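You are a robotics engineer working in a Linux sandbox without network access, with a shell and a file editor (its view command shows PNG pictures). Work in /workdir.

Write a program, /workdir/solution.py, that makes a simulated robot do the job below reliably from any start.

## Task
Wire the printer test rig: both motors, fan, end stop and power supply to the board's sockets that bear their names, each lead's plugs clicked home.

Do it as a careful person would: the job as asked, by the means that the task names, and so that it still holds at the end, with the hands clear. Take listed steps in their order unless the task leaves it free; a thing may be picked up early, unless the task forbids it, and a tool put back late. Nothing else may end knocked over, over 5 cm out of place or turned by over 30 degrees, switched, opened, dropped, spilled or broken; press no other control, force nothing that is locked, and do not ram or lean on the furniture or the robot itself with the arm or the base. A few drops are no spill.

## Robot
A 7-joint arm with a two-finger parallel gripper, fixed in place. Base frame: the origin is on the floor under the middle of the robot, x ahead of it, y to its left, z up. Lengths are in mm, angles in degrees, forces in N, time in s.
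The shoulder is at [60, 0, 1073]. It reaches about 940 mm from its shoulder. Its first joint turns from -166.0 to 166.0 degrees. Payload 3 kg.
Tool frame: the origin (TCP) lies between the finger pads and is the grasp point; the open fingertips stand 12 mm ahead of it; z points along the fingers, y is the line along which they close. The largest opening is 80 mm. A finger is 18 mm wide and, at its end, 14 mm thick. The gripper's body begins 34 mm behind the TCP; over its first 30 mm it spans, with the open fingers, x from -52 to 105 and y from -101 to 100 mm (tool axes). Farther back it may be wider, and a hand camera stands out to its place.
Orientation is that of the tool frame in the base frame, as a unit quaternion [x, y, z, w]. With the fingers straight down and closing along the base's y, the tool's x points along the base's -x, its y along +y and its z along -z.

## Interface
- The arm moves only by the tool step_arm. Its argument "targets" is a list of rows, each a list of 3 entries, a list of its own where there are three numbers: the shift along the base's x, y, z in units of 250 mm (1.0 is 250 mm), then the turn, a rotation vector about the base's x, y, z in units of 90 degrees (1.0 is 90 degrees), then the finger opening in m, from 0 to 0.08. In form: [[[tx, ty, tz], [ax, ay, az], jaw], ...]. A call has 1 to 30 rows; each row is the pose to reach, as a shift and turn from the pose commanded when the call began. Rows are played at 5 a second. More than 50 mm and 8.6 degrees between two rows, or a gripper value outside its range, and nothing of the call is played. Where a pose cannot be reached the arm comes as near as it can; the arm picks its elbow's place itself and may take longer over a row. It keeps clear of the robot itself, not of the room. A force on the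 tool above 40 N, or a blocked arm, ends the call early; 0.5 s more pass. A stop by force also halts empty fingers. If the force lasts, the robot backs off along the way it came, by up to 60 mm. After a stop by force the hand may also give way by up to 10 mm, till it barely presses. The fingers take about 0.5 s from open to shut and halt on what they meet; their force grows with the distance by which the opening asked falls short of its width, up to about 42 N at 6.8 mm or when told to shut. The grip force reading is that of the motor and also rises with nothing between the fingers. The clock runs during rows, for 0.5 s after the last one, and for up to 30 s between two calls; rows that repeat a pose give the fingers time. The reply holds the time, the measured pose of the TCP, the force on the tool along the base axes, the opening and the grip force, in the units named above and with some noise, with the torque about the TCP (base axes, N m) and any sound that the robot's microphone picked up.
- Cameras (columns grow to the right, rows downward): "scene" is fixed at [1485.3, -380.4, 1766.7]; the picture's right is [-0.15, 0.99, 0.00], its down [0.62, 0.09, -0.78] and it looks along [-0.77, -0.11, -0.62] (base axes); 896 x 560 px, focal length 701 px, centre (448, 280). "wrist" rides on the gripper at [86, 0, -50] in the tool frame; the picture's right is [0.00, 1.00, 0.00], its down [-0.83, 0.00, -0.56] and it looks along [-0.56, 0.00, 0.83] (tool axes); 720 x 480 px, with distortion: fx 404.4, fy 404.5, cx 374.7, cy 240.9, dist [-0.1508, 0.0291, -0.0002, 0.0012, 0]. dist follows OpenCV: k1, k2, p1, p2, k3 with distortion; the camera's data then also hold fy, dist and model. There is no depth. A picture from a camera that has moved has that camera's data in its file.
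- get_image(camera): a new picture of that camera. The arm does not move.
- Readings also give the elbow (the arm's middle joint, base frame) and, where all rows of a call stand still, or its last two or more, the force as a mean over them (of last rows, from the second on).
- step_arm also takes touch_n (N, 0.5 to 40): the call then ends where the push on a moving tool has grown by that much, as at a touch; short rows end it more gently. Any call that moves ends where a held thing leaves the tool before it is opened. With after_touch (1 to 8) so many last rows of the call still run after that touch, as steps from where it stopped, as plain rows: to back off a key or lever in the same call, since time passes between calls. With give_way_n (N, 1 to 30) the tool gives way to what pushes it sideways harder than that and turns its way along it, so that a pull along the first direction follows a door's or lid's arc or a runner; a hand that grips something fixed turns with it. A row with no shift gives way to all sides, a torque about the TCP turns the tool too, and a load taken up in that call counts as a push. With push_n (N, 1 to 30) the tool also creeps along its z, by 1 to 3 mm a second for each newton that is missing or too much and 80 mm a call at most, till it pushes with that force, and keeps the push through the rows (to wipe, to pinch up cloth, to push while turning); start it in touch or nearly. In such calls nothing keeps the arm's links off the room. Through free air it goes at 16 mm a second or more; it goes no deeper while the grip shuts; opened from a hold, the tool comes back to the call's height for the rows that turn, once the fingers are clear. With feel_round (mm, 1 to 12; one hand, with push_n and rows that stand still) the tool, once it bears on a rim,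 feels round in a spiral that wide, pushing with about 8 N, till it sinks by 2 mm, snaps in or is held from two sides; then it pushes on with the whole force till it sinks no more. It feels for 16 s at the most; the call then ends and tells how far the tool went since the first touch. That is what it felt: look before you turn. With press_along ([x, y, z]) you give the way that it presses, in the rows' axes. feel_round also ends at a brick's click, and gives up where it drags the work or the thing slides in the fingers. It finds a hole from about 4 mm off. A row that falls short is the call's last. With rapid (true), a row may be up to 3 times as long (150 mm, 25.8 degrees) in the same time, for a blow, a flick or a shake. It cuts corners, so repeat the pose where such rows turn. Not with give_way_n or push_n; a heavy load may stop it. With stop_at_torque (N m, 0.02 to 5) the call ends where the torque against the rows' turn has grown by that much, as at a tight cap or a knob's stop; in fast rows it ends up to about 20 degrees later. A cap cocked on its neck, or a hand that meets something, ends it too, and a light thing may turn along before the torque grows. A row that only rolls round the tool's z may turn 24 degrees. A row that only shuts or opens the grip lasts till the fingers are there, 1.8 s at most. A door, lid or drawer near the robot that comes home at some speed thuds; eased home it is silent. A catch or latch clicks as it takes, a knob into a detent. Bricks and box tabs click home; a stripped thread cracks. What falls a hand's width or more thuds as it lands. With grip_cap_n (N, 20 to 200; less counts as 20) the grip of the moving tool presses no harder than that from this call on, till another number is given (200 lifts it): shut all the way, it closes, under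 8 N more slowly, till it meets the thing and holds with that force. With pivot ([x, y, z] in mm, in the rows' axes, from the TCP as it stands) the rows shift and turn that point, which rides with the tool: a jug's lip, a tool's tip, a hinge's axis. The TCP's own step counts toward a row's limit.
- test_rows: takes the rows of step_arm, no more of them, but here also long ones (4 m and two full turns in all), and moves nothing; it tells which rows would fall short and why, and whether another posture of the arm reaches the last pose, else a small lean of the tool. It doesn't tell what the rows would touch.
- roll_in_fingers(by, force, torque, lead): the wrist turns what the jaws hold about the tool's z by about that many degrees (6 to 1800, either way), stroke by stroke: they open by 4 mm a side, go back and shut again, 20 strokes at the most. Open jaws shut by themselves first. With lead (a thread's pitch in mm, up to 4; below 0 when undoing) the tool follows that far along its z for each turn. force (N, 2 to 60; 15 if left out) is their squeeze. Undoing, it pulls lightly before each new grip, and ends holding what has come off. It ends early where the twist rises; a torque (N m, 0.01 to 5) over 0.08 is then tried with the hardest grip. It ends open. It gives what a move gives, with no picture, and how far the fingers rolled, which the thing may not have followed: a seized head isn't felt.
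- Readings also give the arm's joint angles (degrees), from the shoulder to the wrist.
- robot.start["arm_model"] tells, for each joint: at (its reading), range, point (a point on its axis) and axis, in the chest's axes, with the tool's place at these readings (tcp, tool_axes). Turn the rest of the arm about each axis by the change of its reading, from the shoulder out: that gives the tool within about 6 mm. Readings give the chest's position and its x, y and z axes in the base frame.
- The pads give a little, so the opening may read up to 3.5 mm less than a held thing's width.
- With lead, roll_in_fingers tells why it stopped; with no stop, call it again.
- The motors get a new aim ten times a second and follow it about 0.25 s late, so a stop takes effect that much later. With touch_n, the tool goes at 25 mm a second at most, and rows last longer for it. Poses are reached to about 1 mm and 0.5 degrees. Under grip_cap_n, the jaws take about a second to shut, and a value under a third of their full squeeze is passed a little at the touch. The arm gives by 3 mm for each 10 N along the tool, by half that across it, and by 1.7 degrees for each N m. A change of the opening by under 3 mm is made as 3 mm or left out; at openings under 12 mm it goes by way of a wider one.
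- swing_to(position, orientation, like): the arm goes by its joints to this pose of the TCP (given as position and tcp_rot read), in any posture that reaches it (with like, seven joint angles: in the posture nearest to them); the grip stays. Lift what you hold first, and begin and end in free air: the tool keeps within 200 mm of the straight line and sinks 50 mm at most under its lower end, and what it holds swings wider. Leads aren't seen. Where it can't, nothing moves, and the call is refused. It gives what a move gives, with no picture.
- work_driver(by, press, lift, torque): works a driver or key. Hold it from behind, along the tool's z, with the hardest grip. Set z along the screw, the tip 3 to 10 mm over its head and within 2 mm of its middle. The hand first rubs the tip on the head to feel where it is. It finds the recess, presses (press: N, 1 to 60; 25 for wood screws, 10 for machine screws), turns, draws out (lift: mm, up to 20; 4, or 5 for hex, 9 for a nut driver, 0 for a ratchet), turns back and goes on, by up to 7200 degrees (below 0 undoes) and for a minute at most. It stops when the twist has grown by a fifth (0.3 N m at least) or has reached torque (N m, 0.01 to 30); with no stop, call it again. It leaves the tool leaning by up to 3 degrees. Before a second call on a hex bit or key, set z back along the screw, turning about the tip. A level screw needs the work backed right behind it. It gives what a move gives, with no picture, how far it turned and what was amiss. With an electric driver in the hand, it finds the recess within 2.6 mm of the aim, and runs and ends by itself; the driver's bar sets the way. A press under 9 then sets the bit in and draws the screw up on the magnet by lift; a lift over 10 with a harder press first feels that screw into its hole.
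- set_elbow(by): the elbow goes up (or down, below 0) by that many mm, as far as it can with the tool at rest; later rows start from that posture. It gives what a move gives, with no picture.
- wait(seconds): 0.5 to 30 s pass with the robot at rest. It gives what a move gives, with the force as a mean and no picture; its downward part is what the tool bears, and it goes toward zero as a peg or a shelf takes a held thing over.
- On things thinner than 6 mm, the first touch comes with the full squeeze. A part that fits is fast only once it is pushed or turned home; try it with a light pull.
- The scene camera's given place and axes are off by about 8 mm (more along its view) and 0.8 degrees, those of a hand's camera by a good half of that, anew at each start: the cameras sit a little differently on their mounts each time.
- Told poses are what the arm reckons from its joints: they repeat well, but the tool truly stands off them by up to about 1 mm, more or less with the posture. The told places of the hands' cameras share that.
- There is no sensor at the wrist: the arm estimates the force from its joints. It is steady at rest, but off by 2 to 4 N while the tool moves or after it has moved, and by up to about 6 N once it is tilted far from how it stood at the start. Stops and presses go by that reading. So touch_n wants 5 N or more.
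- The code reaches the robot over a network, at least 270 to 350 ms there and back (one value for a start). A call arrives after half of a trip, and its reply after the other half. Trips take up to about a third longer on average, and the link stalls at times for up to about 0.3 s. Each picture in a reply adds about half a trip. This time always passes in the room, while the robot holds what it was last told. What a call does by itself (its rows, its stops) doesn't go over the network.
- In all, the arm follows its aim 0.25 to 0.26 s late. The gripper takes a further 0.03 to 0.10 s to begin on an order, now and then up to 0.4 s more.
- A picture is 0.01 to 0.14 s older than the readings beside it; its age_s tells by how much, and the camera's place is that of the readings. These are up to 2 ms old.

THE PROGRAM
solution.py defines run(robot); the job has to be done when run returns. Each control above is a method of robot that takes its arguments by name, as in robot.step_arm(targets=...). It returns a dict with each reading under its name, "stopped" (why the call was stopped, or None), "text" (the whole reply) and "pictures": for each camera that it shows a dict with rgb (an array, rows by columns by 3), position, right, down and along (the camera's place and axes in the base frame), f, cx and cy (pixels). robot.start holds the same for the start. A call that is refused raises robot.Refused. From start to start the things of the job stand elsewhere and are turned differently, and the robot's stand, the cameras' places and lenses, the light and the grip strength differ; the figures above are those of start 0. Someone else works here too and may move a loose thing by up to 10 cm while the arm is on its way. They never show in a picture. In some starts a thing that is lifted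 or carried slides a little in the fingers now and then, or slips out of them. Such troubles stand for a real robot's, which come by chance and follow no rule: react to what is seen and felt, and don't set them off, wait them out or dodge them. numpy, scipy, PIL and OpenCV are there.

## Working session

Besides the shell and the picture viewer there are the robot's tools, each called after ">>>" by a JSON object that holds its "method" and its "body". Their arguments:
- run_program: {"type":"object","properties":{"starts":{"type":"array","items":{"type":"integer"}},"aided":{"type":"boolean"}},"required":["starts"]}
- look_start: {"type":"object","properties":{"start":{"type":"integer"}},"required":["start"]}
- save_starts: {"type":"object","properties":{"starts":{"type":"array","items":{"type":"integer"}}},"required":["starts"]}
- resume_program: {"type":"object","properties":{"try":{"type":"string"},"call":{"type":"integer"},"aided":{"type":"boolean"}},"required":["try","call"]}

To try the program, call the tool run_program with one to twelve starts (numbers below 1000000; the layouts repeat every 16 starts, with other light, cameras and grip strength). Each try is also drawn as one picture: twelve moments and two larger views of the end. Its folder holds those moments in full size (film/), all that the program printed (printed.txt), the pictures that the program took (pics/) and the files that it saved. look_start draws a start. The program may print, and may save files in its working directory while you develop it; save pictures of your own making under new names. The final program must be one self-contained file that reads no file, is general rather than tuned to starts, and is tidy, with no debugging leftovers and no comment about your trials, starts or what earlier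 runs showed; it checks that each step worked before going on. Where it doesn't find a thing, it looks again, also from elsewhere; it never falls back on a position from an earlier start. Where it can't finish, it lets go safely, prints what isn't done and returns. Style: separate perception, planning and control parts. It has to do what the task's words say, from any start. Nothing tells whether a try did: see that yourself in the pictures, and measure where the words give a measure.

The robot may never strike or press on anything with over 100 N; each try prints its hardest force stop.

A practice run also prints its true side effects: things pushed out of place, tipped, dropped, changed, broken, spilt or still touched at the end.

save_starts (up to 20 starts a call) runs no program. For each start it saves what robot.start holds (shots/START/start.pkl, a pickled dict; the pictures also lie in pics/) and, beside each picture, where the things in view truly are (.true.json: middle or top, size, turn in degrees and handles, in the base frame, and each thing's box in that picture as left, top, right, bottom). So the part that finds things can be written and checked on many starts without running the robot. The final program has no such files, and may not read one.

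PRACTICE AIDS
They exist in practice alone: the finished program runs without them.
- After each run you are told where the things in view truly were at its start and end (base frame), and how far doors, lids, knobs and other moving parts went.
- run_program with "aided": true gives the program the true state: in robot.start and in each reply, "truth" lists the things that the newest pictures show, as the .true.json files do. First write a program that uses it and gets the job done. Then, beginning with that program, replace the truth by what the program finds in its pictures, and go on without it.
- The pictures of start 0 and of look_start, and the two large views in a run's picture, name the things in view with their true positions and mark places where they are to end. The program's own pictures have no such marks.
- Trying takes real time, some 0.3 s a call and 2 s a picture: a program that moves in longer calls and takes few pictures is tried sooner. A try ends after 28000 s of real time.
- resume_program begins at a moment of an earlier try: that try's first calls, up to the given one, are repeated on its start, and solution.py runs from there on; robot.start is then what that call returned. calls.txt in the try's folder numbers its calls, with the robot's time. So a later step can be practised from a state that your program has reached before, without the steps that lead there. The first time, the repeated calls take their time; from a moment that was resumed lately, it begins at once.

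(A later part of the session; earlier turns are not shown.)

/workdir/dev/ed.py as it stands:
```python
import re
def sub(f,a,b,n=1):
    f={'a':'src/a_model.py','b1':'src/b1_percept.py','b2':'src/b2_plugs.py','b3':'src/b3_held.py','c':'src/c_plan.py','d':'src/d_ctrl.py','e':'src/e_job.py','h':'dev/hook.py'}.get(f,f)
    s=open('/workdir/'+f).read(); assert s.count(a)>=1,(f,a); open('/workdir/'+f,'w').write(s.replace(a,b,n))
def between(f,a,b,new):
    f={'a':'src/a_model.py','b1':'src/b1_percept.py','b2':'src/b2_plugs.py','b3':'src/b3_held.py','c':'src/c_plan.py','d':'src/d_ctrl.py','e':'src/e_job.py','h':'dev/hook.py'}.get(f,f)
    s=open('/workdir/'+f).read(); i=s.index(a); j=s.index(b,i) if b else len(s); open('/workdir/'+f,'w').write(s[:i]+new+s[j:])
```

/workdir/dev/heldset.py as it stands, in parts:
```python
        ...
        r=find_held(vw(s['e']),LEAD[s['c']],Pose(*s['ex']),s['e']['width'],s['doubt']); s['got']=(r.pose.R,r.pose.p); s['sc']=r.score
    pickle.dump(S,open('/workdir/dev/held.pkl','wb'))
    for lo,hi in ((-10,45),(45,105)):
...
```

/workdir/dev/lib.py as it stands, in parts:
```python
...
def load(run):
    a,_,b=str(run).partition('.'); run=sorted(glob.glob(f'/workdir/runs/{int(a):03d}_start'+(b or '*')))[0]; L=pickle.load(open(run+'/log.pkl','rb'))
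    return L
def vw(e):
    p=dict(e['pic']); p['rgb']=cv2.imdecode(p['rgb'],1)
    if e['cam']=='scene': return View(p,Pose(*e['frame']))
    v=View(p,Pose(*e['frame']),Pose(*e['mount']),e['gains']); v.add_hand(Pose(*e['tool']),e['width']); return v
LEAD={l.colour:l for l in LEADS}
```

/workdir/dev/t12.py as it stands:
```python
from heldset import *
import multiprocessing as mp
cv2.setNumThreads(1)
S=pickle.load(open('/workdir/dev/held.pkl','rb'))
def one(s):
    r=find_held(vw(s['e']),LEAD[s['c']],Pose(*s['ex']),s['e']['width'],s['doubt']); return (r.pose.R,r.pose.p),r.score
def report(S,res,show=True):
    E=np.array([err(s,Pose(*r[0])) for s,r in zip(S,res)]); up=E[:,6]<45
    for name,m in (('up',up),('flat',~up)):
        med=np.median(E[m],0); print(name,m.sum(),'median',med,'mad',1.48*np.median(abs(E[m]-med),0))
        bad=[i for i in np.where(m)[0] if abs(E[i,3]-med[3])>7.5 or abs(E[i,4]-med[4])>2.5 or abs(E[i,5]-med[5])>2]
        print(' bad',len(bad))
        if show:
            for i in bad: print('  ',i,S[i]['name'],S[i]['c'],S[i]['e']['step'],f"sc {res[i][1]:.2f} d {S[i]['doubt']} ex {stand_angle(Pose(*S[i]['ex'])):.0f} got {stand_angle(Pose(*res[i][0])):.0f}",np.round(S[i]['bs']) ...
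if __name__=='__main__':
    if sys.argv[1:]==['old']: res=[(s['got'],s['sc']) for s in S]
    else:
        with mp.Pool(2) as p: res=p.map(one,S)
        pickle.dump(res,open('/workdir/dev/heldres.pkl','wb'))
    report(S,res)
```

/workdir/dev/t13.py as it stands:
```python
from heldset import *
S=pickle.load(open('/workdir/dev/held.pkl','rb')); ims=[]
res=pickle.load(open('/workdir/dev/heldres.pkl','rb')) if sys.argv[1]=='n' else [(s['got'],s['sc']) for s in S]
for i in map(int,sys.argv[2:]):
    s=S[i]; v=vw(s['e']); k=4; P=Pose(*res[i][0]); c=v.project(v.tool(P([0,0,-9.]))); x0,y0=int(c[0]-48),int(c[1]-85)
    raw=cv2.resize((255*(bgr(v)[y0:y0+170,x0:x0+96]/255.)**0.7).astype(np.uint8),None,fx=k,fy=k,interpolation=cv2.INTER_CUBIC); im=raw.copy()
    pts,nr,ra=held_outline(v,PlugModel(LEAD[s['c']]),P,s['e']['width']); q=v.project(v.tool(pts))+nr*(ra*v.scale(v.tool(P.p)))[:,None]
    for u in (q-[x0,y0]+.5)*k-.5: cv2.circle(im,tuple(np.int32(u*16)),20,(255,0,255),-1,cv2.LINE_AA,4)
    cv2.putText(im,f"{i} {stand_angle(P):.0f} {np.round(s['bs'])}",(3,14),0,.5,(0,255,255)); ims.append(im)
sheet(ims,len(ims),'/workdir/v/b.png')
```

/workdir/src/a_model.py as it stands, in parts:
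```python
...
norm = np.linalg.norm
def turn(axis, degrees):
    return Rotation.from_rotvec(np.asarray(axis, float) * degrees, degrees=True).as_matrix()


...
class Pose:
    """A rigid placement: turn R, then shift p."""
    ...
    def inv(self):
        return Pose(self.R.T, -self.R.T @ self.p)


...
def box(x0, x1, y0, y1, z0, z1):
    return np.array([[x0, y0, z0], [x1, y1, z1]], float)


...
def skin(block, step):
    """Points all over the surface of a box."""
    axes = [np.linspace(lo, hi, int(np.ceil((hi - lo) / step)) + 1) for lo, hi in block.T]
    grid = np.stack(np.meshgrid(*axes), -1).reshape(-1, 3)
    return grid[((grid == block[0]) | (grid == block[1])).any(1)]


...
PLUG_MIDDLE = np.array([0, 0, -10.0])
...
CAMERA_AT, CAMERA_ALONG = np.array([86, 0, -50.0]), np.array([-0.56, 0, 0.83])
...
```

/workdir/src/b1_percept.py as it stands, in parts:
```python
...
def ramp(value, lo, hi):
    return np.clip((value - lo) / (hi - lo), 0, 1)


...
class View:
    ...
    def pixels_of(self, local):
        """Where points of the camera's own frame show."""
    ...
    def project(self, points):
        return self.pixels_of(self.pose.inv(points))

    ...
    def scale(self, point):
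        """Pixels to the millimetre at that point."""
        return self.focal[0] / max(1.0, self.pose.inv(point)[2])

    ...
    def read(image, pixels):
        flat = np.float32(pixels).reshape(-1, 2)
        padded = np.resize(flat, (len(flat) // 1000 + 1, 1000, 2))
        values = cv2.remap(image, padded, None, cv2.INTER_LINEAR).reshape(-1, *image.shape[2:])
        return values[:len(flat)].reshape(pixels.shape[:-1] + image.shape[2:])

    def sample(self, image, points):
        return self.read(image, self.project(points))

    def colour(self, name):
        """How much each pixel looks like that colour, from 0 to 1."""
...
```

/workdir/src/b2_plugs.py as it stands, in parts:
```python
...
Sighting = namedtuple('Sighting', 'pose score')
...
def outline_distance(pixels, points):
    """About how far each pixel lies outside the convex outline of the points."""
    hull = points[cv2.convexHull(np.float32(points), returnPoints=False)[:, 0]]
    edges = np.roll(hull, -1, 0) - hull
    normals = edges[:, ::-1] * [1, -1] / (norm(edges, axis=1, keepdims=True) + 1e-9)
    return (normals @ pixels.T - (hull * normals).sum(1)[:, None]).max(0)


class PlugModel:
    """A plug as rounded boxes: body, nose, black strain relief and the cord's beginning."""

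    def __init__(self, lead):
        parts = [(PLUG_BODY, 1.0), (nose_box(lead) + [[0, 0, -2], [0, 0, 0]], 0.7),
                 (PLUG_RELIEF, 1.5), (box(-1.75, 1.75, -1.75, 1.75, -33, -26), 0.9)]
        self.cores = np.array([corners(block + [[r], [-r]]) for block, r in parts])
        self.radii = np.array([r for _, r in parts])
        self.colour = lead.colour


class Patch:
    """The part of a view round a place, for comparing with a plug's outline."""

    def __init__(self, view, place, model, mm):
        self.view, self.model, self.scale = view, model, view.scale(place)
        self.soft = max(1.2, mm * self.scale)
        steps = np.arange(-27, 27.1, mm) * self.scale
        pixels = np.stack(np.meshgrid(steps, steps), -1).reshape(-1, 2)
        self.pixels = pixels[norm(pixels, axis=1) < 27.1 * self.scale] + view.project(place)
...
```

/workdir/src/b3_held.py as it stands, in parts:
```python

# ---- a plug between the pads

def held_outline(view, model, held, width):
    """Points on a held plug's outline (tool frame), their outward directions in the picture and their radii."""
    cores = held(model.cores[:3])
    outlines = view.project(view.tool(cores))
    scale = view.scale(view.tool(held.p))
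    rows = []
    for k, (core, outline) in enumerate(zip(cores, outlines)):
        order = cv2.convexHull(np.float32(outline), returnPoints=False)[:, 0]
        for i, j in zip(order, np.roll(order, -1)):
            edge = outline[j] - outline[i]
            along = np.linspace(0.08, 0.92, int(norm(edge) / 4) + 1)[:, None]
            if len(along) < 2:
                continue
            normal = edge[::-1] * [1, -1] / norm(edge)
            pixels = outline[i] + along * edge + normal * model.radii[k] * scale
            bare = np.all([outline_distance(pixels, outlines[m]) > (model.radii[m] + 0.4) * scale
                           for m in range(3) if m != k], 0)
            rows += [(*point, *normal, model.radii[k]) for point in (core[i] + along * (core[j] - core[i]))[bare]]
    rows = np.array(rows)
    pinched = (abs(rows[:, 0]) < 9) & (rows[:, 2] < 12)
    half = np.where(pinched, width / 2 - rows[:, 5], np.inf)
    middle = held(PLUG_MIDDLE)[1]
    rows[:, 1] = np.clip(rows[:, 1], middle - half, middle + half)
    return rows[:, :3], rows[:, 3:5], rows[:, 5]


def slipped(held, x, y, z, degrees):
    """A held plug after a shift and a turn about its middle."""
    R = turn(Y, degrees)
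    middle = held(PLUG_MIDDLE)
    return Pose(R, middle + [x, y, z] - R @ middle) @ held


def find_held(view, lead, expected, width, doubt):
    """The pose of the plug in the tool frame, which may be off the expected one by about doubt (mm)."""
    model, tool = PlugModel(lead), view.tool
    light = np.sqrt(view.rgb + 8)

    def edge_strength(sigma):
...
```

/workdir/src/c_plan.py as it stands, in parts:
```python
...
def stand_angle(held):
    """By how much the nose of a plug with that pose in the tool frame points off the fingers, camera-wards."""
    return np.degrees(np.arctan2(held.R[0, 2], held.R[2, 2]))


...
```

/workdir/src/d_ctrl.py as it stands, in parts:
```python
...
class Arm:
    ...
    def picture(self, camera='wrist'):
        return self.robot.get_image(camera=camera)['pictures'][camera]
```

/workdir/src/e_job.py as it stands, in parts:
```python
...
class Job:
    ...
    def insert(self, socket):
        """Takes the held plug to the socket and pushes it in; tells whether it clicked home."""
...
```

View /workdir/v/b.png

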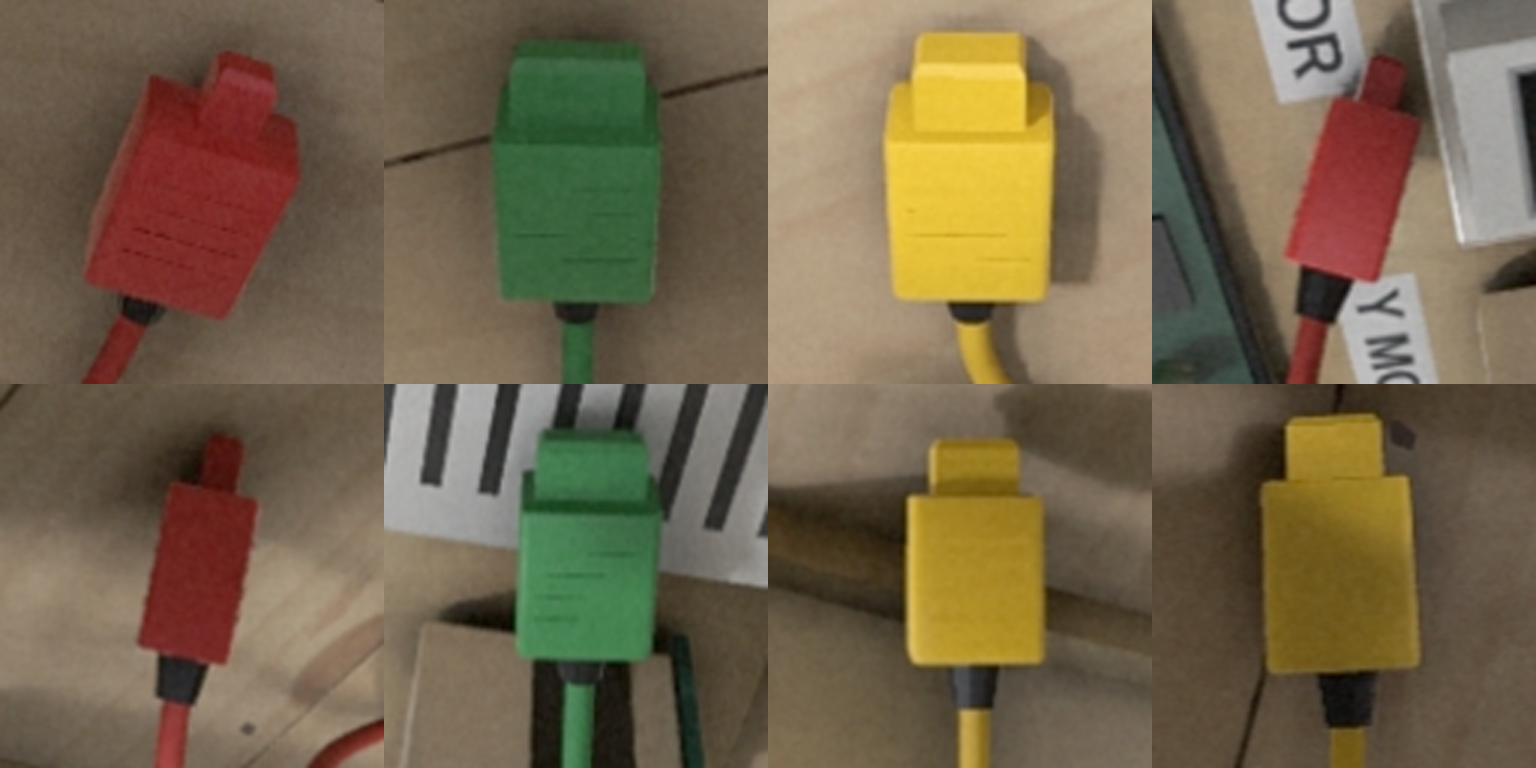

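```bash
cd /workdir && cat > dev/cal.py <<'E'
from heldset import *
from scipy.sparse import lil_matrix
S=pickle.load(open('/workdir/dev/held.pkl','rb'))
COL=list(LEAD)
names='bw bt bl rb nl c r0 r1 rl pinch'.split()+[c+k for c in COL for k in 'WT']
P0=np.array([8,5.5,20,.6,7.5,1,3.2,2.4,6,0]+[x/2 for c in COL for x in LEAD[c].nose],float)
def pieces(P,c):
    bw,bt,bl,rb,nl,ch,r0,r1,rl,_=P[:10]; w,t=P[10+2*COL.index(c):][:2]
    ring=np.array([[np.cos(a),np.sin(a)] for a in np.arange(12)*np.pi/6]); q=np.array([[1,1],[1,-1],[-1,-1],[-1,1]])
    lay=lambda xy,z: np.c_[xy,np.full(len(xy),z)]
    return [np.r_[lay(q*[bw-rb,bt-rb],-rb),lay(q*[bw-rb,bt-rb],-bl+rb)],
            np.r_[lay(q*[w,t],-2),lay(q*[w,t],nl-ch),lay(q*[w-ch,t-ch],nl)],
            np.r_[lay(ring*r0,-bl),lay(ring*r1,-bl-rl)]],[rb,0,0]
def outline(v,P,c,H):
    cs,rs=pieces(P,c); px=[v.project(v.tool(H(x))) for x in cs]; sc=v.scale(v.tool(H.p)); rows=[]
    for k,o in enumerate(px):
        order=cv2.convexHull(np.float32(o),returnPoints=False)[:,0]
        for i,j in zip(order,np.roll(order,-1)):
            e=o[j]-o[i]
            if norm(e)<3: continue
            n=e[::-1]*[1,-1]/norm(e); m=int(norm(e)/3)+1
            for f in (np.arange(m)+.5)/m:
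                p=o[i]+f*e+n*rs[k]*sc
                if all(outline_distance(p[None],px[u])[0]>(rs[u]+.5)*sc for u in range(3) if u!=k) and p[1]<474: rows.append((k,i,j,f,*n))
    return np.array(rows)
def shown(v,P,c,H,R,width):
    cs,rs=pieces(P,c); allv=np.concatenate(cs); off=np.r_[0,np.cumsum([len(x) for x in cs])]; k=R[:,0].astype(int)
    pts=H(allv[off[k]+R[:,1].astype(int)]*(1-R[:,3:4])+allv[off[k]+R[:,2].astype(int)]*R[:,3:4]); loc=v.pose.inv(v.tool(pts))
    return v.pixels_of(loc)+R[:,4:6]*(np.array(rs)[k]*v.focal[0]/loc[:,2])[:,None],pts
def pose(x,P):
    R=turn(Y,x[3])@turn(Z,90); return Pose(R,x[:3]-R@[0,0,(P[4]-P[2]-P[8])/2])
D=[]
for s in S:
    b=stand_angle(Pose(*s['got'])); near=[x for x in s['bs'] if abs(x-b-3)<9]
    if s['sc']<.6 or not near or np.ptp(near)>3: continue
    v=vw(s['e']); soft=cv2.GaussianBlur(np.sqrt(v.rgb+8),(0,0),.8); g=Pose(*s['got'])
    D.append(dict(s=s,v=v,c=s['c'],w=s['e']['width'],gx=cv2.Sobel(soft,cv2.CV_32F,1,0)/8,gy=cv2.Sobel(soft,cv2.CV_32F,0,1)/8,t=np.r_[s['m'],np.mean(near)],x=np.r_[g([0,0,-9.8]),np.mean(near)]))
print(len(D),Counter((d['c'],d['t'][3]>45) for d in D))
P=P0.copy()
for it,W in enumerate((6,4,3,2)):
    st=np.arange(-W,W+.01,.1)
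    for d in D:
        H=pose(d['x'],P); R=outline(d['v'],P,d['c'],H); px,pts=shown(d['v'],P,d['c'],H,R,d['w']); n=R[:,4:6]
        q=px[:,None]+st[:,None]*n[:,None]; g=norm(d['v'].read(d['gx'],q)*n[:,None,:1]+d['v'].read(d['gy'],q)*n[:,None,1:],axis=-1)
        pk=np.argmax(g*(1-.25*(st/W)**2),1); h=g[np.arange(len(pk)),pk]
        pin=(R[:,0]==0)&(abs(n[:,0])>.7)&(abs(pts[:,0])<10)&(pts[:,2]<12.5)
        d.update(R=R,E=px+st[pk,None]*n,wt=(abs(st[pk])<W-.1)*h/(h+.3)*~pin,pin=pin,pts=pts,h=h)
    def res1(d,P,x): return np.r_[((shown(d['v'],P,d['c'],pose(x,P),d['R'],d['w'])[0]-d['E'])*d['R'][:,4:6]).sum(1)*d['wt'],(x-d['t'])/[1.5,3,1.5,1.2]]
    n=len(P)
    for k in range(4):
        A=np.diag(np.r_[[4,2,1,1,1,1,1,1,1,1]+[1,2]*5].astype(float)**2); b=-A@(P-P0); keep=[]
        for d in D:
            r=res1(d,P,d['x']); w=1/np.sqrt(1+(r/.3)**2); w[-4:]=1
            J=np.array([(res1(d,P+e[:n],d['x']+e[n:])-r)/.02 for e in np.eye(n+4)*.02]).T; Hh=J.T@(J*w[:,None]); g=-J.T@(w*r)
            K=np.linalg.inv(Hh[n:,n:]); A+=Hh[:n,:n]-Hh[:n,n:]@K@Hh[n:,:n]; b+=g[:n]-Hh[:n,n:]@K@g[n:]; keep.append((K,Hh[n:,:n],g[n:]))
        dP=np.linalg.solve(A,b); P=P+dP
        for d,(K,B,g) in zip(D,keep): d['x']=d['x']+K@(g-B@dP)
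    print(it,{k:round(float(x),2) for k,x in zip(names,P)},'rms',np.median(np.concatenate([abs(res1(d,P,d['x'])[:-4])[d['wt']>.3] for d in D])).round(3))
E=np.array([d['x']-d['t'] for d in D]); up=np.array([d['t'][3]<45 for d in D]); print('pose-truth up',E[up].mean(0),E[up].std(0),'flat',E[~up].mean(0),E[~up].std(0))
rows=np.concatenate([np.c_[d['pts'][:,2],d['pts'][:,0],-((shown(d['v'],P,d['c'],pose(d['x'],P),d['R'],d['w'])[0]-d['E'])*d['R'][:,4:6]).sum(1)/4.1,np.full(len(d['pts']),d['w'])][d['pin']] for d in D if d['t'][3]<45])
for z in range(-8,13,2):
    m=abs(rows[:,0]-z)<1
    if m.sum()>5: print('z',z,m.sum(),'edge-model mm',np.median(rows[m,2]).round(2),rows[m,2].std().round(2),'w',rows[m,3].mean().round(2))
pickle.dump(P,open('/workdir/dev/cal.pkl','wb'))
E
time OMP_NUM_THREADS=1 python3 dev/cal.py
```

```text
132 Counter({('red', np.False_): 34, ('white', np.False_): 19, ('green', np.False_): 17, ('red', np.True_): 15, ('blue', np.False_): 11, ('white', np.True_): 10, ('green', np.True_): 7, ('yellow', np.False_): 7, ('blue', np.True_): 7, ('yellow', np.True_): 5})
0 {'bw': 7.87, 'bt': 5.37, 'bl': 19.63, 'rb': 0.3, 'nl': 7.06, 'c': 0.99, 'r0': 3.52, 'r1': 2.44, 'rl': 5.9, 'pinch': 0.0, 'redW': 2.95, 'redT': 2.57, 'greenW': 6.17, 'greenT': 2.75, 'yellowW': 5.22, 'yellowT': 3.74, 'blueW': 6.19, 'blueT': 2.6, 'whiteW': 4.32, 'whiteT': 2.97} rms 0.308
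1 {'bw': 7.86, 'bt': 5.36, 'bl': 19.51, 'rb': 0.22, 'nl': 7.05, 'c': 0.96, 'r0': 3.55, 'r1': 2.48, 'rl': 6.0, 'pinch': 0.0, 'redW': 2.94, 'redT': 2.57, 'greenW': 6.15, 'greenT': 2.8, 'yellowW': 5.19, 'yellowT': 3.77, 'blueW': 6.16, 'blueT': 2.62, 'whiteW': 4.31, 'whiteT': 2.97} rms 0.276
2 {'bw': 7.86, 'bt': 5.36, 'bl': 19.51, 'rb': 0.27, 'nl': 7.04, 'c': 0.95, 'r0': 3.56, 'r1': 2.48, 'rl': 6.02, 'pinch': 0.0, 'redW': 2.94, 'redT': 2.54, 'greenW': 6.14, 'greenT': 2.79, 'yellowW': 5.18, 'yellowT': 3.74, 'blueW': 6.15, 'blueT': 2.64, 'whiteW': 4.32, 'whiteT': 2.94} rms 0.26
3 {'bw': 7.86, 'bt': 5.36, 'bl': 19.56, 'rb': 0.35, 'nl': 7.04, 'c': 0.95, 'r0': 3.56, 'r1': 2.48, 'rl': 6.0, 'pinch': 0.0, 'redW': 2.93, 'redT': 2.49, 'greenW': 6.14, 'greenT': 2.75, 'yellowW': 5.18, 'yellowT': 3.66, 'blueW': 6.15, 'blueT': 2.61, 'whiteW': 4.33, 'whiteT': 2.89} rms 0.225
pose-truth up [0.31 0.9  0.51 0.11] [0.84 0.84 0.6  0.49] flat [0.34 0.81 0.31 0.12] [0.9  0.87 0.48 0.52]
z -8 14 edge-model mm -0.07 0.12 w 15.49
z -6 12 edge-model mm -0.06 0.13 w 15.5
z -4 84 edge-model mm -0.13 0.18 w 15.47
z -2 333 edge-model mm -0.16 0.22 w 15.43
z 0 580 edge-model mm -0.14 0.22 w 15.42
z 2 558 edge-model mm -0.16 0.21 w 15.41
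z 4 563 edge-model mm -0.07 0.26 w 15.41
z 6 515 edge-model mm -0.13 0.22 w 15.4
z 8 504 edge-model mm -0.17 0.19 w 15.4
z 10 502 edge-model mm -0.15 0.17 w 15.39
z 12 384 edge-model mm -0.09 0.15 w 15.4
real	0m24.762s
user	0m22.156s
sys	0m2.359s
```

```bash
cd /workdir && cp src/b3_held.py dev/b3_old.py && cat > /tmp/e2.py <<'E'
import sys; sys.path.insert(0,'/workdir/dev')
from ed import *
between('b2','class PlugModel:','class Patch:','''class PlugModel:
    """A plug as it shows, in convex pieces with rounded edges: body, nose, black strain relief and the cord's beginning."""

    def __init__(self, lead):
        square = np.array([[1, 1], [1, -1], [-1, -1], [-1, 1]] * 2)
        ring = np.array([(turn(Z, angle) @ X)[:2] for angle in range(0, 360, 45)])
        w, t = np.array(lead.nose) * [0.46, 0.5] + [0.16, 0.1]
        pieces = [[(square * [7.5, 5.0], -0.5), (square * [7.5, 5.0], -19.4)],
                  [(square[:4] * [w, t], -2), (square[:4] * [w, t], 5.95), (square * [w - 0.95, t - 0.95], 6.9)],
                  [(ring * 3.56, -19.7), (ring * 2.48, -25.7)],
                  [(square * 0.8, -26.6), (square * 0.8, -32)]]
        self.cores = np.array([[(x, y, z) for outline, z in piece for x, y in outline] for piece in pieces])
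        self.radii = np.array([0.35, 0.0, 0.0, 0.9])
        self.colour = lead.colour


''')
open('/workdir/src/b3_held.py','w').write('''

# ---- a plug between the pads

def slipped(held, x, y, z, degrees):
    """A held plug after a shift and a turn about its middle."""
    R = turn(Y, degrees)
    middle = held(PLUG_MIDDLE)
    return Pose(R, middle + [x, y, z] - R @ middle) @ held


class HeldPlug:
    """Fits a plug's outline to the edges in a view of the hand; a state is a slip from the expected pose."""

    def __init__(self, view, lead, expected, width, doubt):
        self.view, self.model, self.expected, self.width = view, PlugModel(lead), expected, width
        self.doubt = np.array([doubt, 2, doubt, 4 * doubt])
        self.slopes = {}
        for sigma in (1.6, 0.8):
            soft = cv2.GaussianBlur(np.sqrt(view.rgb + 8), (0, 0), sigma)
            self.slopes[sigma] = [cv2.Sobel(soft, cv2.CV_32F, *order) * sigma / 8 for order in ((1, 0), (0, 1))]

    def edge_strength(self, sigma, pixels, normals):
        right, down = (self.view.read(slope, pixels) for slope in self.slopes[sigma])
        return norm(right * normals[..., :1] + down * normals[..., 1:], axis=-1)

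    def outline(self, held):
        """Points on the outline (tool frame), their outward directions in the picture, radii and worth."""
        view, radii = self.view, self.model.radii
        cores = held(self.model.cores[:3])
        outlines, scale = view.project(view.tool(cores)), view.scale(view.tool(held.p))
        rows = []
        for k, (core, outline) in enumerate(zip(cores, outlines)):
            order = cv2.convexHull(np.float32(outline), returnPoints=False)[:, 0]
            for i, j in zip(order, np.roll(order, -1)):
                edge = outline[j] - outline[i]
                if norm(edge) < 3:
                    continue
                count = int(norm(edge) / 3) + 1
                along = (np.arange(count)[:, None] + 0.5) / count
                normal = edge[::-1] * [1, -1] / norm(edge)
                pixels = outline[i] + along * edge + normal * radii[k] * scale
                bare = np.all([outline_distance(pixels, outlines[m]) > (radii[m] + 0.5) * scale for m in range(3) if m != k], 0)
                bare &= pixels[:, 1] < view.size[1] - 6
                rows += [(*point, *normal, radii[k]) for point in (core[i] + along * (core[j] - core[i]))[bare]]
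        points, normals, radii = np.split(np.array(rows), [3, 5], axis=1)
        middle, half = held(PLUG_MIDDLE)[1], self.width / 2 - radii[:, 0]
        pinched = (abs(points[:, 0]) < 10) & (points[:, 2] < 12.5) & (abs(points[:, 1] - middle) > half - 0.5) & (abs(normals[:, 0]) > 0.7)
        points[pinched, 1] = np.clip(points[:, 1], middle - half, middle + half)[pinched]
        return points, normals, radii, np.where(pinched, 0.3, 1.0)

    def shown(self, points, normals, radii):
        local = self.view.pose.inv(self.view.tool(points))
        return self.view.pixels_of(local) + normals * radii * self.view.focal[0] / local[..., 2:]

    def unlikeliness(self, states):
        return np.log1p(((states / self.doubt) ** 2).sum(-1))

    def search(self):
        """The best states on a coarse grid, one for each of three ranges of the angle."""
        view = self.view
        shifts = np.stack(np.meshgrid(np.arange(-9, 9.1, 1.0), np.arange(-1.5, 1.6, 0.5), np.arange(-9, 9.1, 0.75)), -1)
        shifts = shifts.reshape(-1, 1, 3)
        inside = np.concatenate([skin(box(-5, 5, -3, 3, -17, -3), 5), skin(box(-1, 1, -1, 1, 1, 5), 2)])
        best = []
        for degrees in np.arange(-35, 36, 5):
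            held = slipped(self.expected, 0, 0, 0, degrees)
            points, normals, radii, worth = self.outline(held)
            strength = self.edge_strength(1.6, self.shown(points + shifts, normals, radii), normals)
            states = np.c_[shifts[:, 0], np.full(len(shifts), degrees)]
            score = (strength / (strength + 0.35)) @ worth / worth.sum() - 0.012 * self.unlikeliness(states)
            score += 0.25 * view.sample(view.colour(self.model.colour), view.tool(held(inside) + shifts)).mean(1)
            best.append((score.max(), *states[np.argmax(score)]))
        return [np.array(max(best[k:k + 5])[1:]) for k in (0, 5, 10)]

    def refine(self, state):
        """The state near that one whose outline lies on edges, and the share of it that does."""
        for reach in (5, 4, 3, 2):
            steps = np.arange(-reach, reach + 0.01, 0.2)
            held = slipped(self.expected, *state)
            points, normals, radii, worth = self.outline(held)
            pixels = self.shown(points, normals, radii)
            strength = self.edge_strength(0.8, pixels[:, None] + steps[:, None] * normals[:, None], normals[:, None])
            peak = np.argmax(strength * (1 - 0.25 * (steps / reach) ** 2), 1)
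            height = strength[np.arange(len(peak)), peak]
            weight = worth * (abs(steps[peak]) < reach - 0.1) * height / (height + 0.3)
            edges, own = pixels + steps[peak, None] * normals, held.inv(points)

            def misses(s):
                off = ((self.shown(slipped(self.expected, *s)(own), normals, radii) - edges) * normals).sum(1)
                return np.r_[off * weight, s / self.doubt * 0.5]

            fit = least_squares(misses, state, loss='soft_l1', f_scale=0.3, xtol=1e-3)
            state = fit.x
        on_edges = (abs(fit.fun[:-4]) < 0.7 * weight) & (height > 0.15)
        return state, on_edges @ worth / worth.sum()


def find_held(view, lead, expected, width, doubt):
    """The pose of the plug in the tool frame, which may be off the expected one by about doubt (mm)."""
    plug = HeldPlug(view, lead, expected, width, doubt)
    fits = [plug.refine(state) for state in [np.zeros(4)] + plug.search()]
    state, score = max(fits, key=lambda fit: fit[1] - 0.03 * plug.unlikeliness(fit[0]))
    return Sighting(slipped(expected, *state), score)
''')
sub('dev/t13.py',"pts,nr,ra=held_outline(v,PlugModel(LEAD[s['c']]),P,s['e']['width']); q=v.project(v.tool(pts))+nr*(ra*v.scale(v.tool(P.p)))[:,None]","hp=HeldPlug(v,LEAD[s['c']],P,s['e']['width'],1); q=hp.shown(*hp.outline(P)[:3])")
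E
python3 /tmp/e2.py; export OMP_NUM_THREADS=1 OPENBLAS_NUM_THREADS=1; time python3 dev/t12.py
```

```text
up 156 median [ 0.26 -0.61 -1.04  0.41  0.25 -0.64 25.05] mad [1.02 0.55 0.65 1.97 0.98 0.54 6.34]
 bad 12
   19 13.4#53 red insert red board FAN sc 0.82 d 1.0 ex 33 got 31 [38. 28.] [ 1.1 -0.3  3.  -0.1]
   54 17.4#53 red insert red board FAN sc 0.87 d 1.0 ex 26 got 24 [23. 29.] [ 1.4  0.   2.9 -0.1]
   76 17.7#64 blue insert blue board X MOTOR sc 0.83 d 1.0 ex -13 got -45 [134.  20.] [ 1.4 -0.6 16.6  8.8]
   125 20.1#20 red insert red FAN sc 0.69 d 1.0 ex 28 got 24 [31. 25.] [-3.4 -1.5 -3.3 -0.9]
   140 20.1#57 yellow insert yellow board POWER sc 0.84 d 1.0 ex 12 got 16 [25. -1.] [ 1.  -1.6  3.6 -1.4]
   151 20.1#72 yellow insert yellow board POWER sc 0.65 d 2.5 ex 17 got 13 [28.  6.] [-0.9 -1.5 -3.6 -0.8]
   165 20.1#112 white insert white board END STOP sc 0.73 d 1.0 ex 23 got 38 [29. 17.] [-0.2 -0.6 -2.9 -0.4]
   166 20.1#113 white insert white board END STOP sc 0.69 d 2.5 ex 16 got 18 [28.  4.] [-2.  -2.1  1.  -1.6]
   171 20.1#122 white insert white END STOP sc 0.57 d 2.5 ex 38 got 31 [50. 26.] [-1.8 -1.3 -3.4 -1. ]
   186 20.4#47 green stand_up green Y MOTOR sc 0.80 d 1.5 ex 17 got 28 [21. 21.] [ 0.8 -0.3 -1.5 -0.4]
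   187 20.4#48 green insert green Y MOTOR sc 0.72 d 1.0 ex 11 got -10 [21.  1.] [ 1.3 -0.4  4.1 -0.8]
   220 20.4#125 white insert white END STOP sc 0.78 d 2.5 ex -0 got 11 [ 17. -17.] [0.8 0.5 2.8 0.4]
flat 66 median [-0.36 -0.5  -1.07 -0.21  0.09 -0.38 89.95] mad [0.96 0.64 0.7  0.96 0.77 1.08 1.74]
 bad 6
   10 13.4#24 red stand_up red FAN sc 0.49 d 1.5 ex 25 got 58 [-30.  88.] [ 2.1 -1.8 11.3  3. ]
   11 13.4#25 red insert red FAN sc 0.44 d 1.0 ex -8 got -19 [76. 88.] [-4.9 -0.1 13.4 15. ]
   36 13.4#101 yellow stand_up yellow board POWER sc 0.68 d 1.5 ex 25 got 79 [-37.  95.] [ 1.  -2.   6.8  0.5]
   75 17.7#63 blue stand_up blue board X MOTOR sc 0.51 d 1.5 ex 25 got 22 [134.  98.] [ 4.9 -2.3 20.7 16.2]
   86 17.7#96 white stand_up white board END STOP sc 0.68 d 4.0 ex 90 got 99 [111. 121.] [-1.7  1.6  1.6 -1. ]
   217 20.4#122 white pick white END STOP sc 0.73 d 2.0 ex 66 got 100 [ 65. 115.] [1.2 3.5 1.  2.3]
real	2m40.605s
user	4m36.497s
sys	0m19.803s
```

```bash
cd /workdir && python3 dev/t13.py n 140 165 187 125
```

```text
(no output)
```

View /workdir/v/b.png

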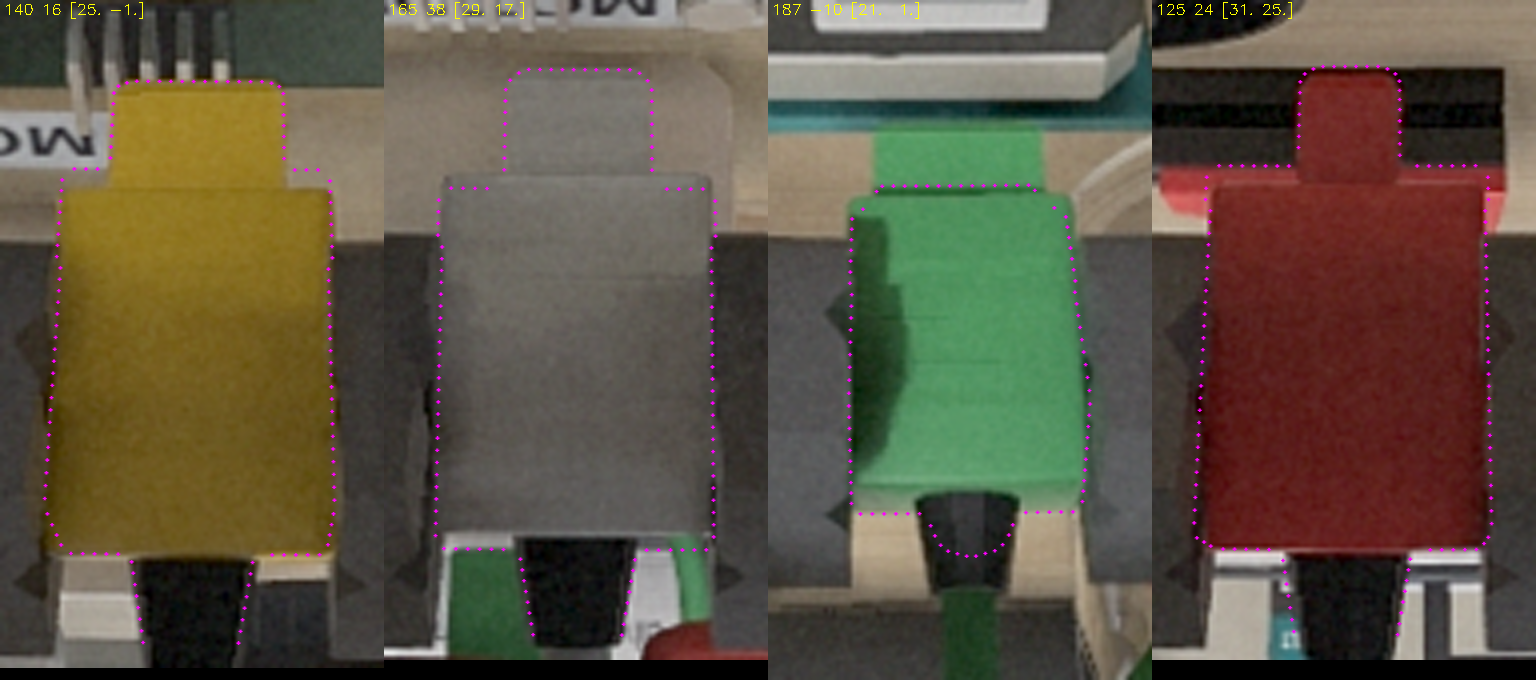

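```bash
cd /workdir && cat > /tmp/e3.py <<'E'
import sys; sys.path.insert(0,'/workdir/dev')
from ed import *
between('b3','class HeldPlug:','def find_held','''Outline = namedtuple('Outline', 'points normals radii worth black')


class HeldPlug:
    """Fits a plug's outline to the edges in a view of the hand; a state is a slip from the expected pose."""

    def __init__(self, view, lead, expected, width, doubt):
        self.view, self.model, self.expected, self.width = view, PlugModel(lead), expected, width
        self.doubt = np.array([doubt, 2, doubt, 4 * doubt])
        self.slopes = {}
        for sigma in (1.6, 0.8):
            soft = cv2.GaussianBlur(np.sqrt(view.rgb + 8), (0, 0), sigma)
            self.slopes[sigma] = [cv2.Sobel(soft, cv2.CV_32F, *order) * sigma / 8 for order in ((1, 0), (0, 1))]
        hue = cv2.GaussianBlur(view.rgb + 6, (0, 0), 0.8)
        hue /= hue.sum(2, keepdims=True)
        own = np.median(view.sample(hue, view.tool(expected(skin(box(-4, 4, -1, 1, -14, -6), 2)))), 0)
        self.alike = np.float32(ramp(norm(hue - own, axis=2), 0.04 + 0.5 * norm(own - 1 / 3), 0.015 + 0.2 * norm(own - 1 / 3)))

    def edge_strength(self, sigma, pixels, outline):
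        """How clearly the plug ends at those pixels; the last but one axis runs along the outline."""
        right, down = (self.view.read(slope, pixels) for slope in self.slopes[sigma])
        inside = np.maximum(self.view.read(self.alike, pixels - 2.5 * sigma * outline.normals), outline.black)
        return norm(right * outline.normals[:, :1] + down * outline.normals[:, 1:], axis=-1) * (0.25 + 0.75 * inside)

    def outline(self, held):
        """The edges of the silhouette and of the body's nearest face: tool-frame points, outward in the picture."""
        view = self.view
        pieces = list(held(self.model.cores[:3]))
        towards = held.R[:, :2].T @ (CAMERA_AT - held.p) * abs(held.R[1, 1::-1])
        side = np.argmax(abs(towards))
        pieces.append(pieces[0][self.model.cores[0][:, side] * towards[side] > 0])
        radii = self.model.radii[[0, 1, 2, 0]]
        shapes, scale = [view.project(view.tool(piece)) for piece in pieces], view.scale(view.tool(held.p))
        rows = []
        for k, (piece, shape) in enumerate(zip(pieces, shapes)):
            order = cv2.convexHull(np.float32(shape), returnPoints=False)[:, 0]
            for i, j in zip(order, np.roll(order, -1)):
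                edge = shape[j] - shape[i]
                if norm(edge) < 3 or (k == 3 and abs(edge[1]) > abs(edge[0])):
                    continue
                count = int(norm(edge) / 3) + 1
                along = (np.arange(count)[:, None] + 0.5) / count
                normal = edge[::-1] * [1, -1] / norm(edge)
                pixels = shape[i] + along * edge + normal * radii[k] * scale
                bare = pixels[:, 1] < view.size[1] - 6
                for m in {0, 1, 2} - {k} if k < 3 else ():
                    bare &= outline_distance(pixels, shapes[m]) > (radii[m] + 0.5) * scale
                rows += [(*point, *normal, radii[k], k) for point in (piece[i] + along * (piece[j] - piece[i]))[bare]]
        points, normals, radii, piece = np.split(np.array(rows), [3, 5, 6], axis=1)
        middle, half = held(PLUG_MIDDLE)[1], self.width / 2 - radii[:, 0]
        pinched = (piece[:, 0] == 0) & (abs(normals[:, 0]) > 0.7) & (abs(points[:, 0]) < 10) & (points[:, 2] < 12.5)
        points[pinched, 1] = np.clip(points[:, 1], middle - half, middle + half)[pinched]
        return Outline(points, normals, radii, np.where(pinched, 0.3, 1.0), piece[:, 0] == 2)

    def shown(self, points, outline):
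        local = self.view.pose.inv(self.view.tool(points))
        return self.view.pixels_of(local) + outline.normals * outline.radii * self.view.focal[0] / local[..., 2:]

    def unlikeliness(self, states):
        return np.log1p(((states / self.doubt) ** 2).sum(-1))

    def search(self):
        """The best states on a coarse grid, one for each of three ranges of the angle."""
        view = self.view
        shifts = np.stack(np.meshgrid(np.arange(-8, 8.1, 1.0), (-1, 0, 1), np.arange(-8.25, 8.3, 0.75)), -1).reshape(-1, 1, 3)
        inside = np.concatenate([skin(box(-5, 5, -3, 3, -17, -3), 5), skin(box(-1, 1, -1, 1, 1, 5), 2)])
        best = []
        for degrees in np.arange(-35, 36, 5):
            held = slipped(self.expected, 0, 0, 0, degrees)
            outline = self.outline(held)
            strength = self.edge_strength(1.6, self.shown(outline.points + shifts, outline), outline)
            states = np.c_[shifts[:, 0], np.full(len(shifts), degrees)]
            score = np.average(strength / (strength + 0.35), 1, outline.worth) - 0.012 * self.unlikeliness(states)
            score += 0.25 * view.sample(self.alike, view.tool(held(inside) + shifts)).mean(1)
            best.append((score.max(), *states[np.argmax(score)]))
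        return [np.array(max(best[k:k + 5])[1:]) for k in (0, 5, 10)]

    def refine(self, state):
        """The state near that one whose outline lies on edges, and the share of it that does."""
        for reach in (5, 4, 3, 2):
            steps = np.arange(-reach, reach + 0.01, 0.2)[:, None]
            held = slipped(self.expected, *state)
            outline = self.outline(held)
            pixels = self.shown(outline.points, outline)
            strength = self.edge_strength(0.8, pixels + steps[:, None] * outline.normals, outline)
            peak = np.argmax(strength * (1 - 0.25 * (steps / reach) ** 2), 0)
            height = strength[peak, np.arange(len(peak))]
            weight = outline.worth * (abs(steps[peak, 0]) < reach - 0.1) * height / (height + 0.3)
            edges, own = pixels + steps[peak] * outline.normals, held.inv(outline.points)

            def misses(s):
                off = ((self.shown(slipped(self.expected, *s)(own), outline) - edges) * outline.normals).sum(1)
                return np.r_[off * weight, s / self.doubt * 0.5]

            fit = least_squares(misses, state, loss='soft_l1', f_scale=0.3, xtol=1e-3)
            state = fit.x
        return state, np.average((abs(fit.fun[:-4]) < 0.7 * weight) & (height > 0.15), weights=outline.worth)


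''')
sub('dev/t13.py',"q=hp.shown(*hp.outline(P)[:3])","o=hp.outline(P); q=hp.shown(o.points,o)")
E
python3 /tmp/e3.py; export OMP_NUM_THREADS=1 OPENBLAS_NUM_THREADS=1; time python3 dev/t12.py
```

```text
up 157 median [ 0.13 -0.57 -1.07 -0.19 -0.02 -0.59 25.17] mad [0.86 0.48 0.69 2.02 0.91 0.44 6.19]
 bad 6
   4 13.4#10 red stand_up red board FAN sc 0.79 d 1.5 ex 25 got 26 [33. 25.] [0.9 0.1 2.9 0.2]
   10 13.4#24 red stand_up red FAN sc 0.51 d 1.5 ex 25 got -3 [-30.  88.] [ 2.2 -1.6 -8.2 -0.8]
   16 13.4#47 red unplug red board FAN sc 0.79 d 1.5 ex 25 got 24 [28. 22.] [ 1.3 -0.7  2.5 -0.8]
   19 13.4#53 red insert red board FAN sc 0.76 d 1.0 ex 33 got 31 [38. 28.] [ 1.  -0.3  3.  -0.1]
   53 17.4#52 red stand_up red board FAN sc 0.81 d 1.5 ex 25 got 25 [23. 29.] [ 1.7 -0.7  3.  -0.8]
   76 17.7#64 blue insert blue board X MOTOR sc 0.68 d 1.0 ex -13 got -49 [134.  20.] [-2.4 -0.9 13.3 10.5]
flat 65 median [-0.09 -0.56 -1.03 -0.4   0.09 -0.26 89.96] mad [1.24 0.65 0.68 0.94 0.78 1.19 1.71]
 bad 11
   11 13.4#25 red insert red FAN sc 0.48 d 1.0 ex -8 got -14 [76. 88.] [-2.1 -0.2 15.5 15.3]
   35 13.4#100 yellow pick yellow board POWER sc 0.79 d 2.0 ex 90 got 96 [85. 95.] [-2.4 -1.3 -0.3 -2.8]
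   36 13.4#101 yellow stand_up yellow board POWER sc 0.56 d 1.5 ex 25 got 64 [-37.  95.] [ 9.4 -2.4 15.4  9.5]
   75 17.7#63 blue stand_up blue board X MOTOR sc 0.57 d 1.5 ex 25 got -10 [134.  98.] [ 10.3 -18.1  37.   23.4]
   84 17.7#90 white stand_up white board END STOP sc 0.63 d 4.0 ex 90 got 97 [121. 111.] [-0.7 -3.2  7.1 -0.9]
   86 17.7#96 white stand_up white board END STOP sc 0.46 d 4.0 ex 90 got 95 [111. 121.] [  9.  -12.9  19.4   6.5]
   87 17.7#113 white pick white board END STOP sc 0.64 d 2.0 ex 78 got 109 [91. 69.] [ 4.3  4.1 -6.4  6.6]
   97 18.4#9 red pick red board FAN sc 0.74 d 2.0 ex 90 got 99 [90. 90.] [-0.6 -2.2 -1.2 -1.5]
   159 20.1#98 blue pick blue X MOTOR sc 0.43 d 4.0 ex 90 got 103 [ 75. 105.] [ 2.6  2.5 -0.9  3.3]
   174 20.4#9 red pick red board FAN sc 0.68 d 2.0 ex 90 got 102 [91. 89.] [-1.4 -2.1 -2.2 -2. ]
   217 20.4#122 white pick white END STOP sc 0.68 d 2.0 ex 66 got 62 [ 65. 115.] [3.6 0.6 3.7 2.4]
real	1m22.463s
user	2m34.682s
sys	0m2.758s
```

```bash
cd /workdir && cat > /tmp/q.py <<'E'
import sys; sys.path.insert(0,'/workdir/dev')
from heldset import *
S=pickle.load(open('/workdir/dev/held.pkl','rb')); res=pickle.load(open('/workdir/dev/heldres.pkl','rb'))
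sc=np.array([r[1] for r in res]); b=np.array([stand_angle(Pose(*r[0])) for r in res])
for m in (b<45,b>=45): print(np.percentile(sc[m],[2,5,10,25,50,90]))
E
python3 /tmp/q.py; python3 dev/t13.py n 174 97 159 87
```

```text
[0.57 0.61 0.65 0.7  0.76 0.84]
[0.47 0.51 0.63 0.67 0.73 0.87]
```

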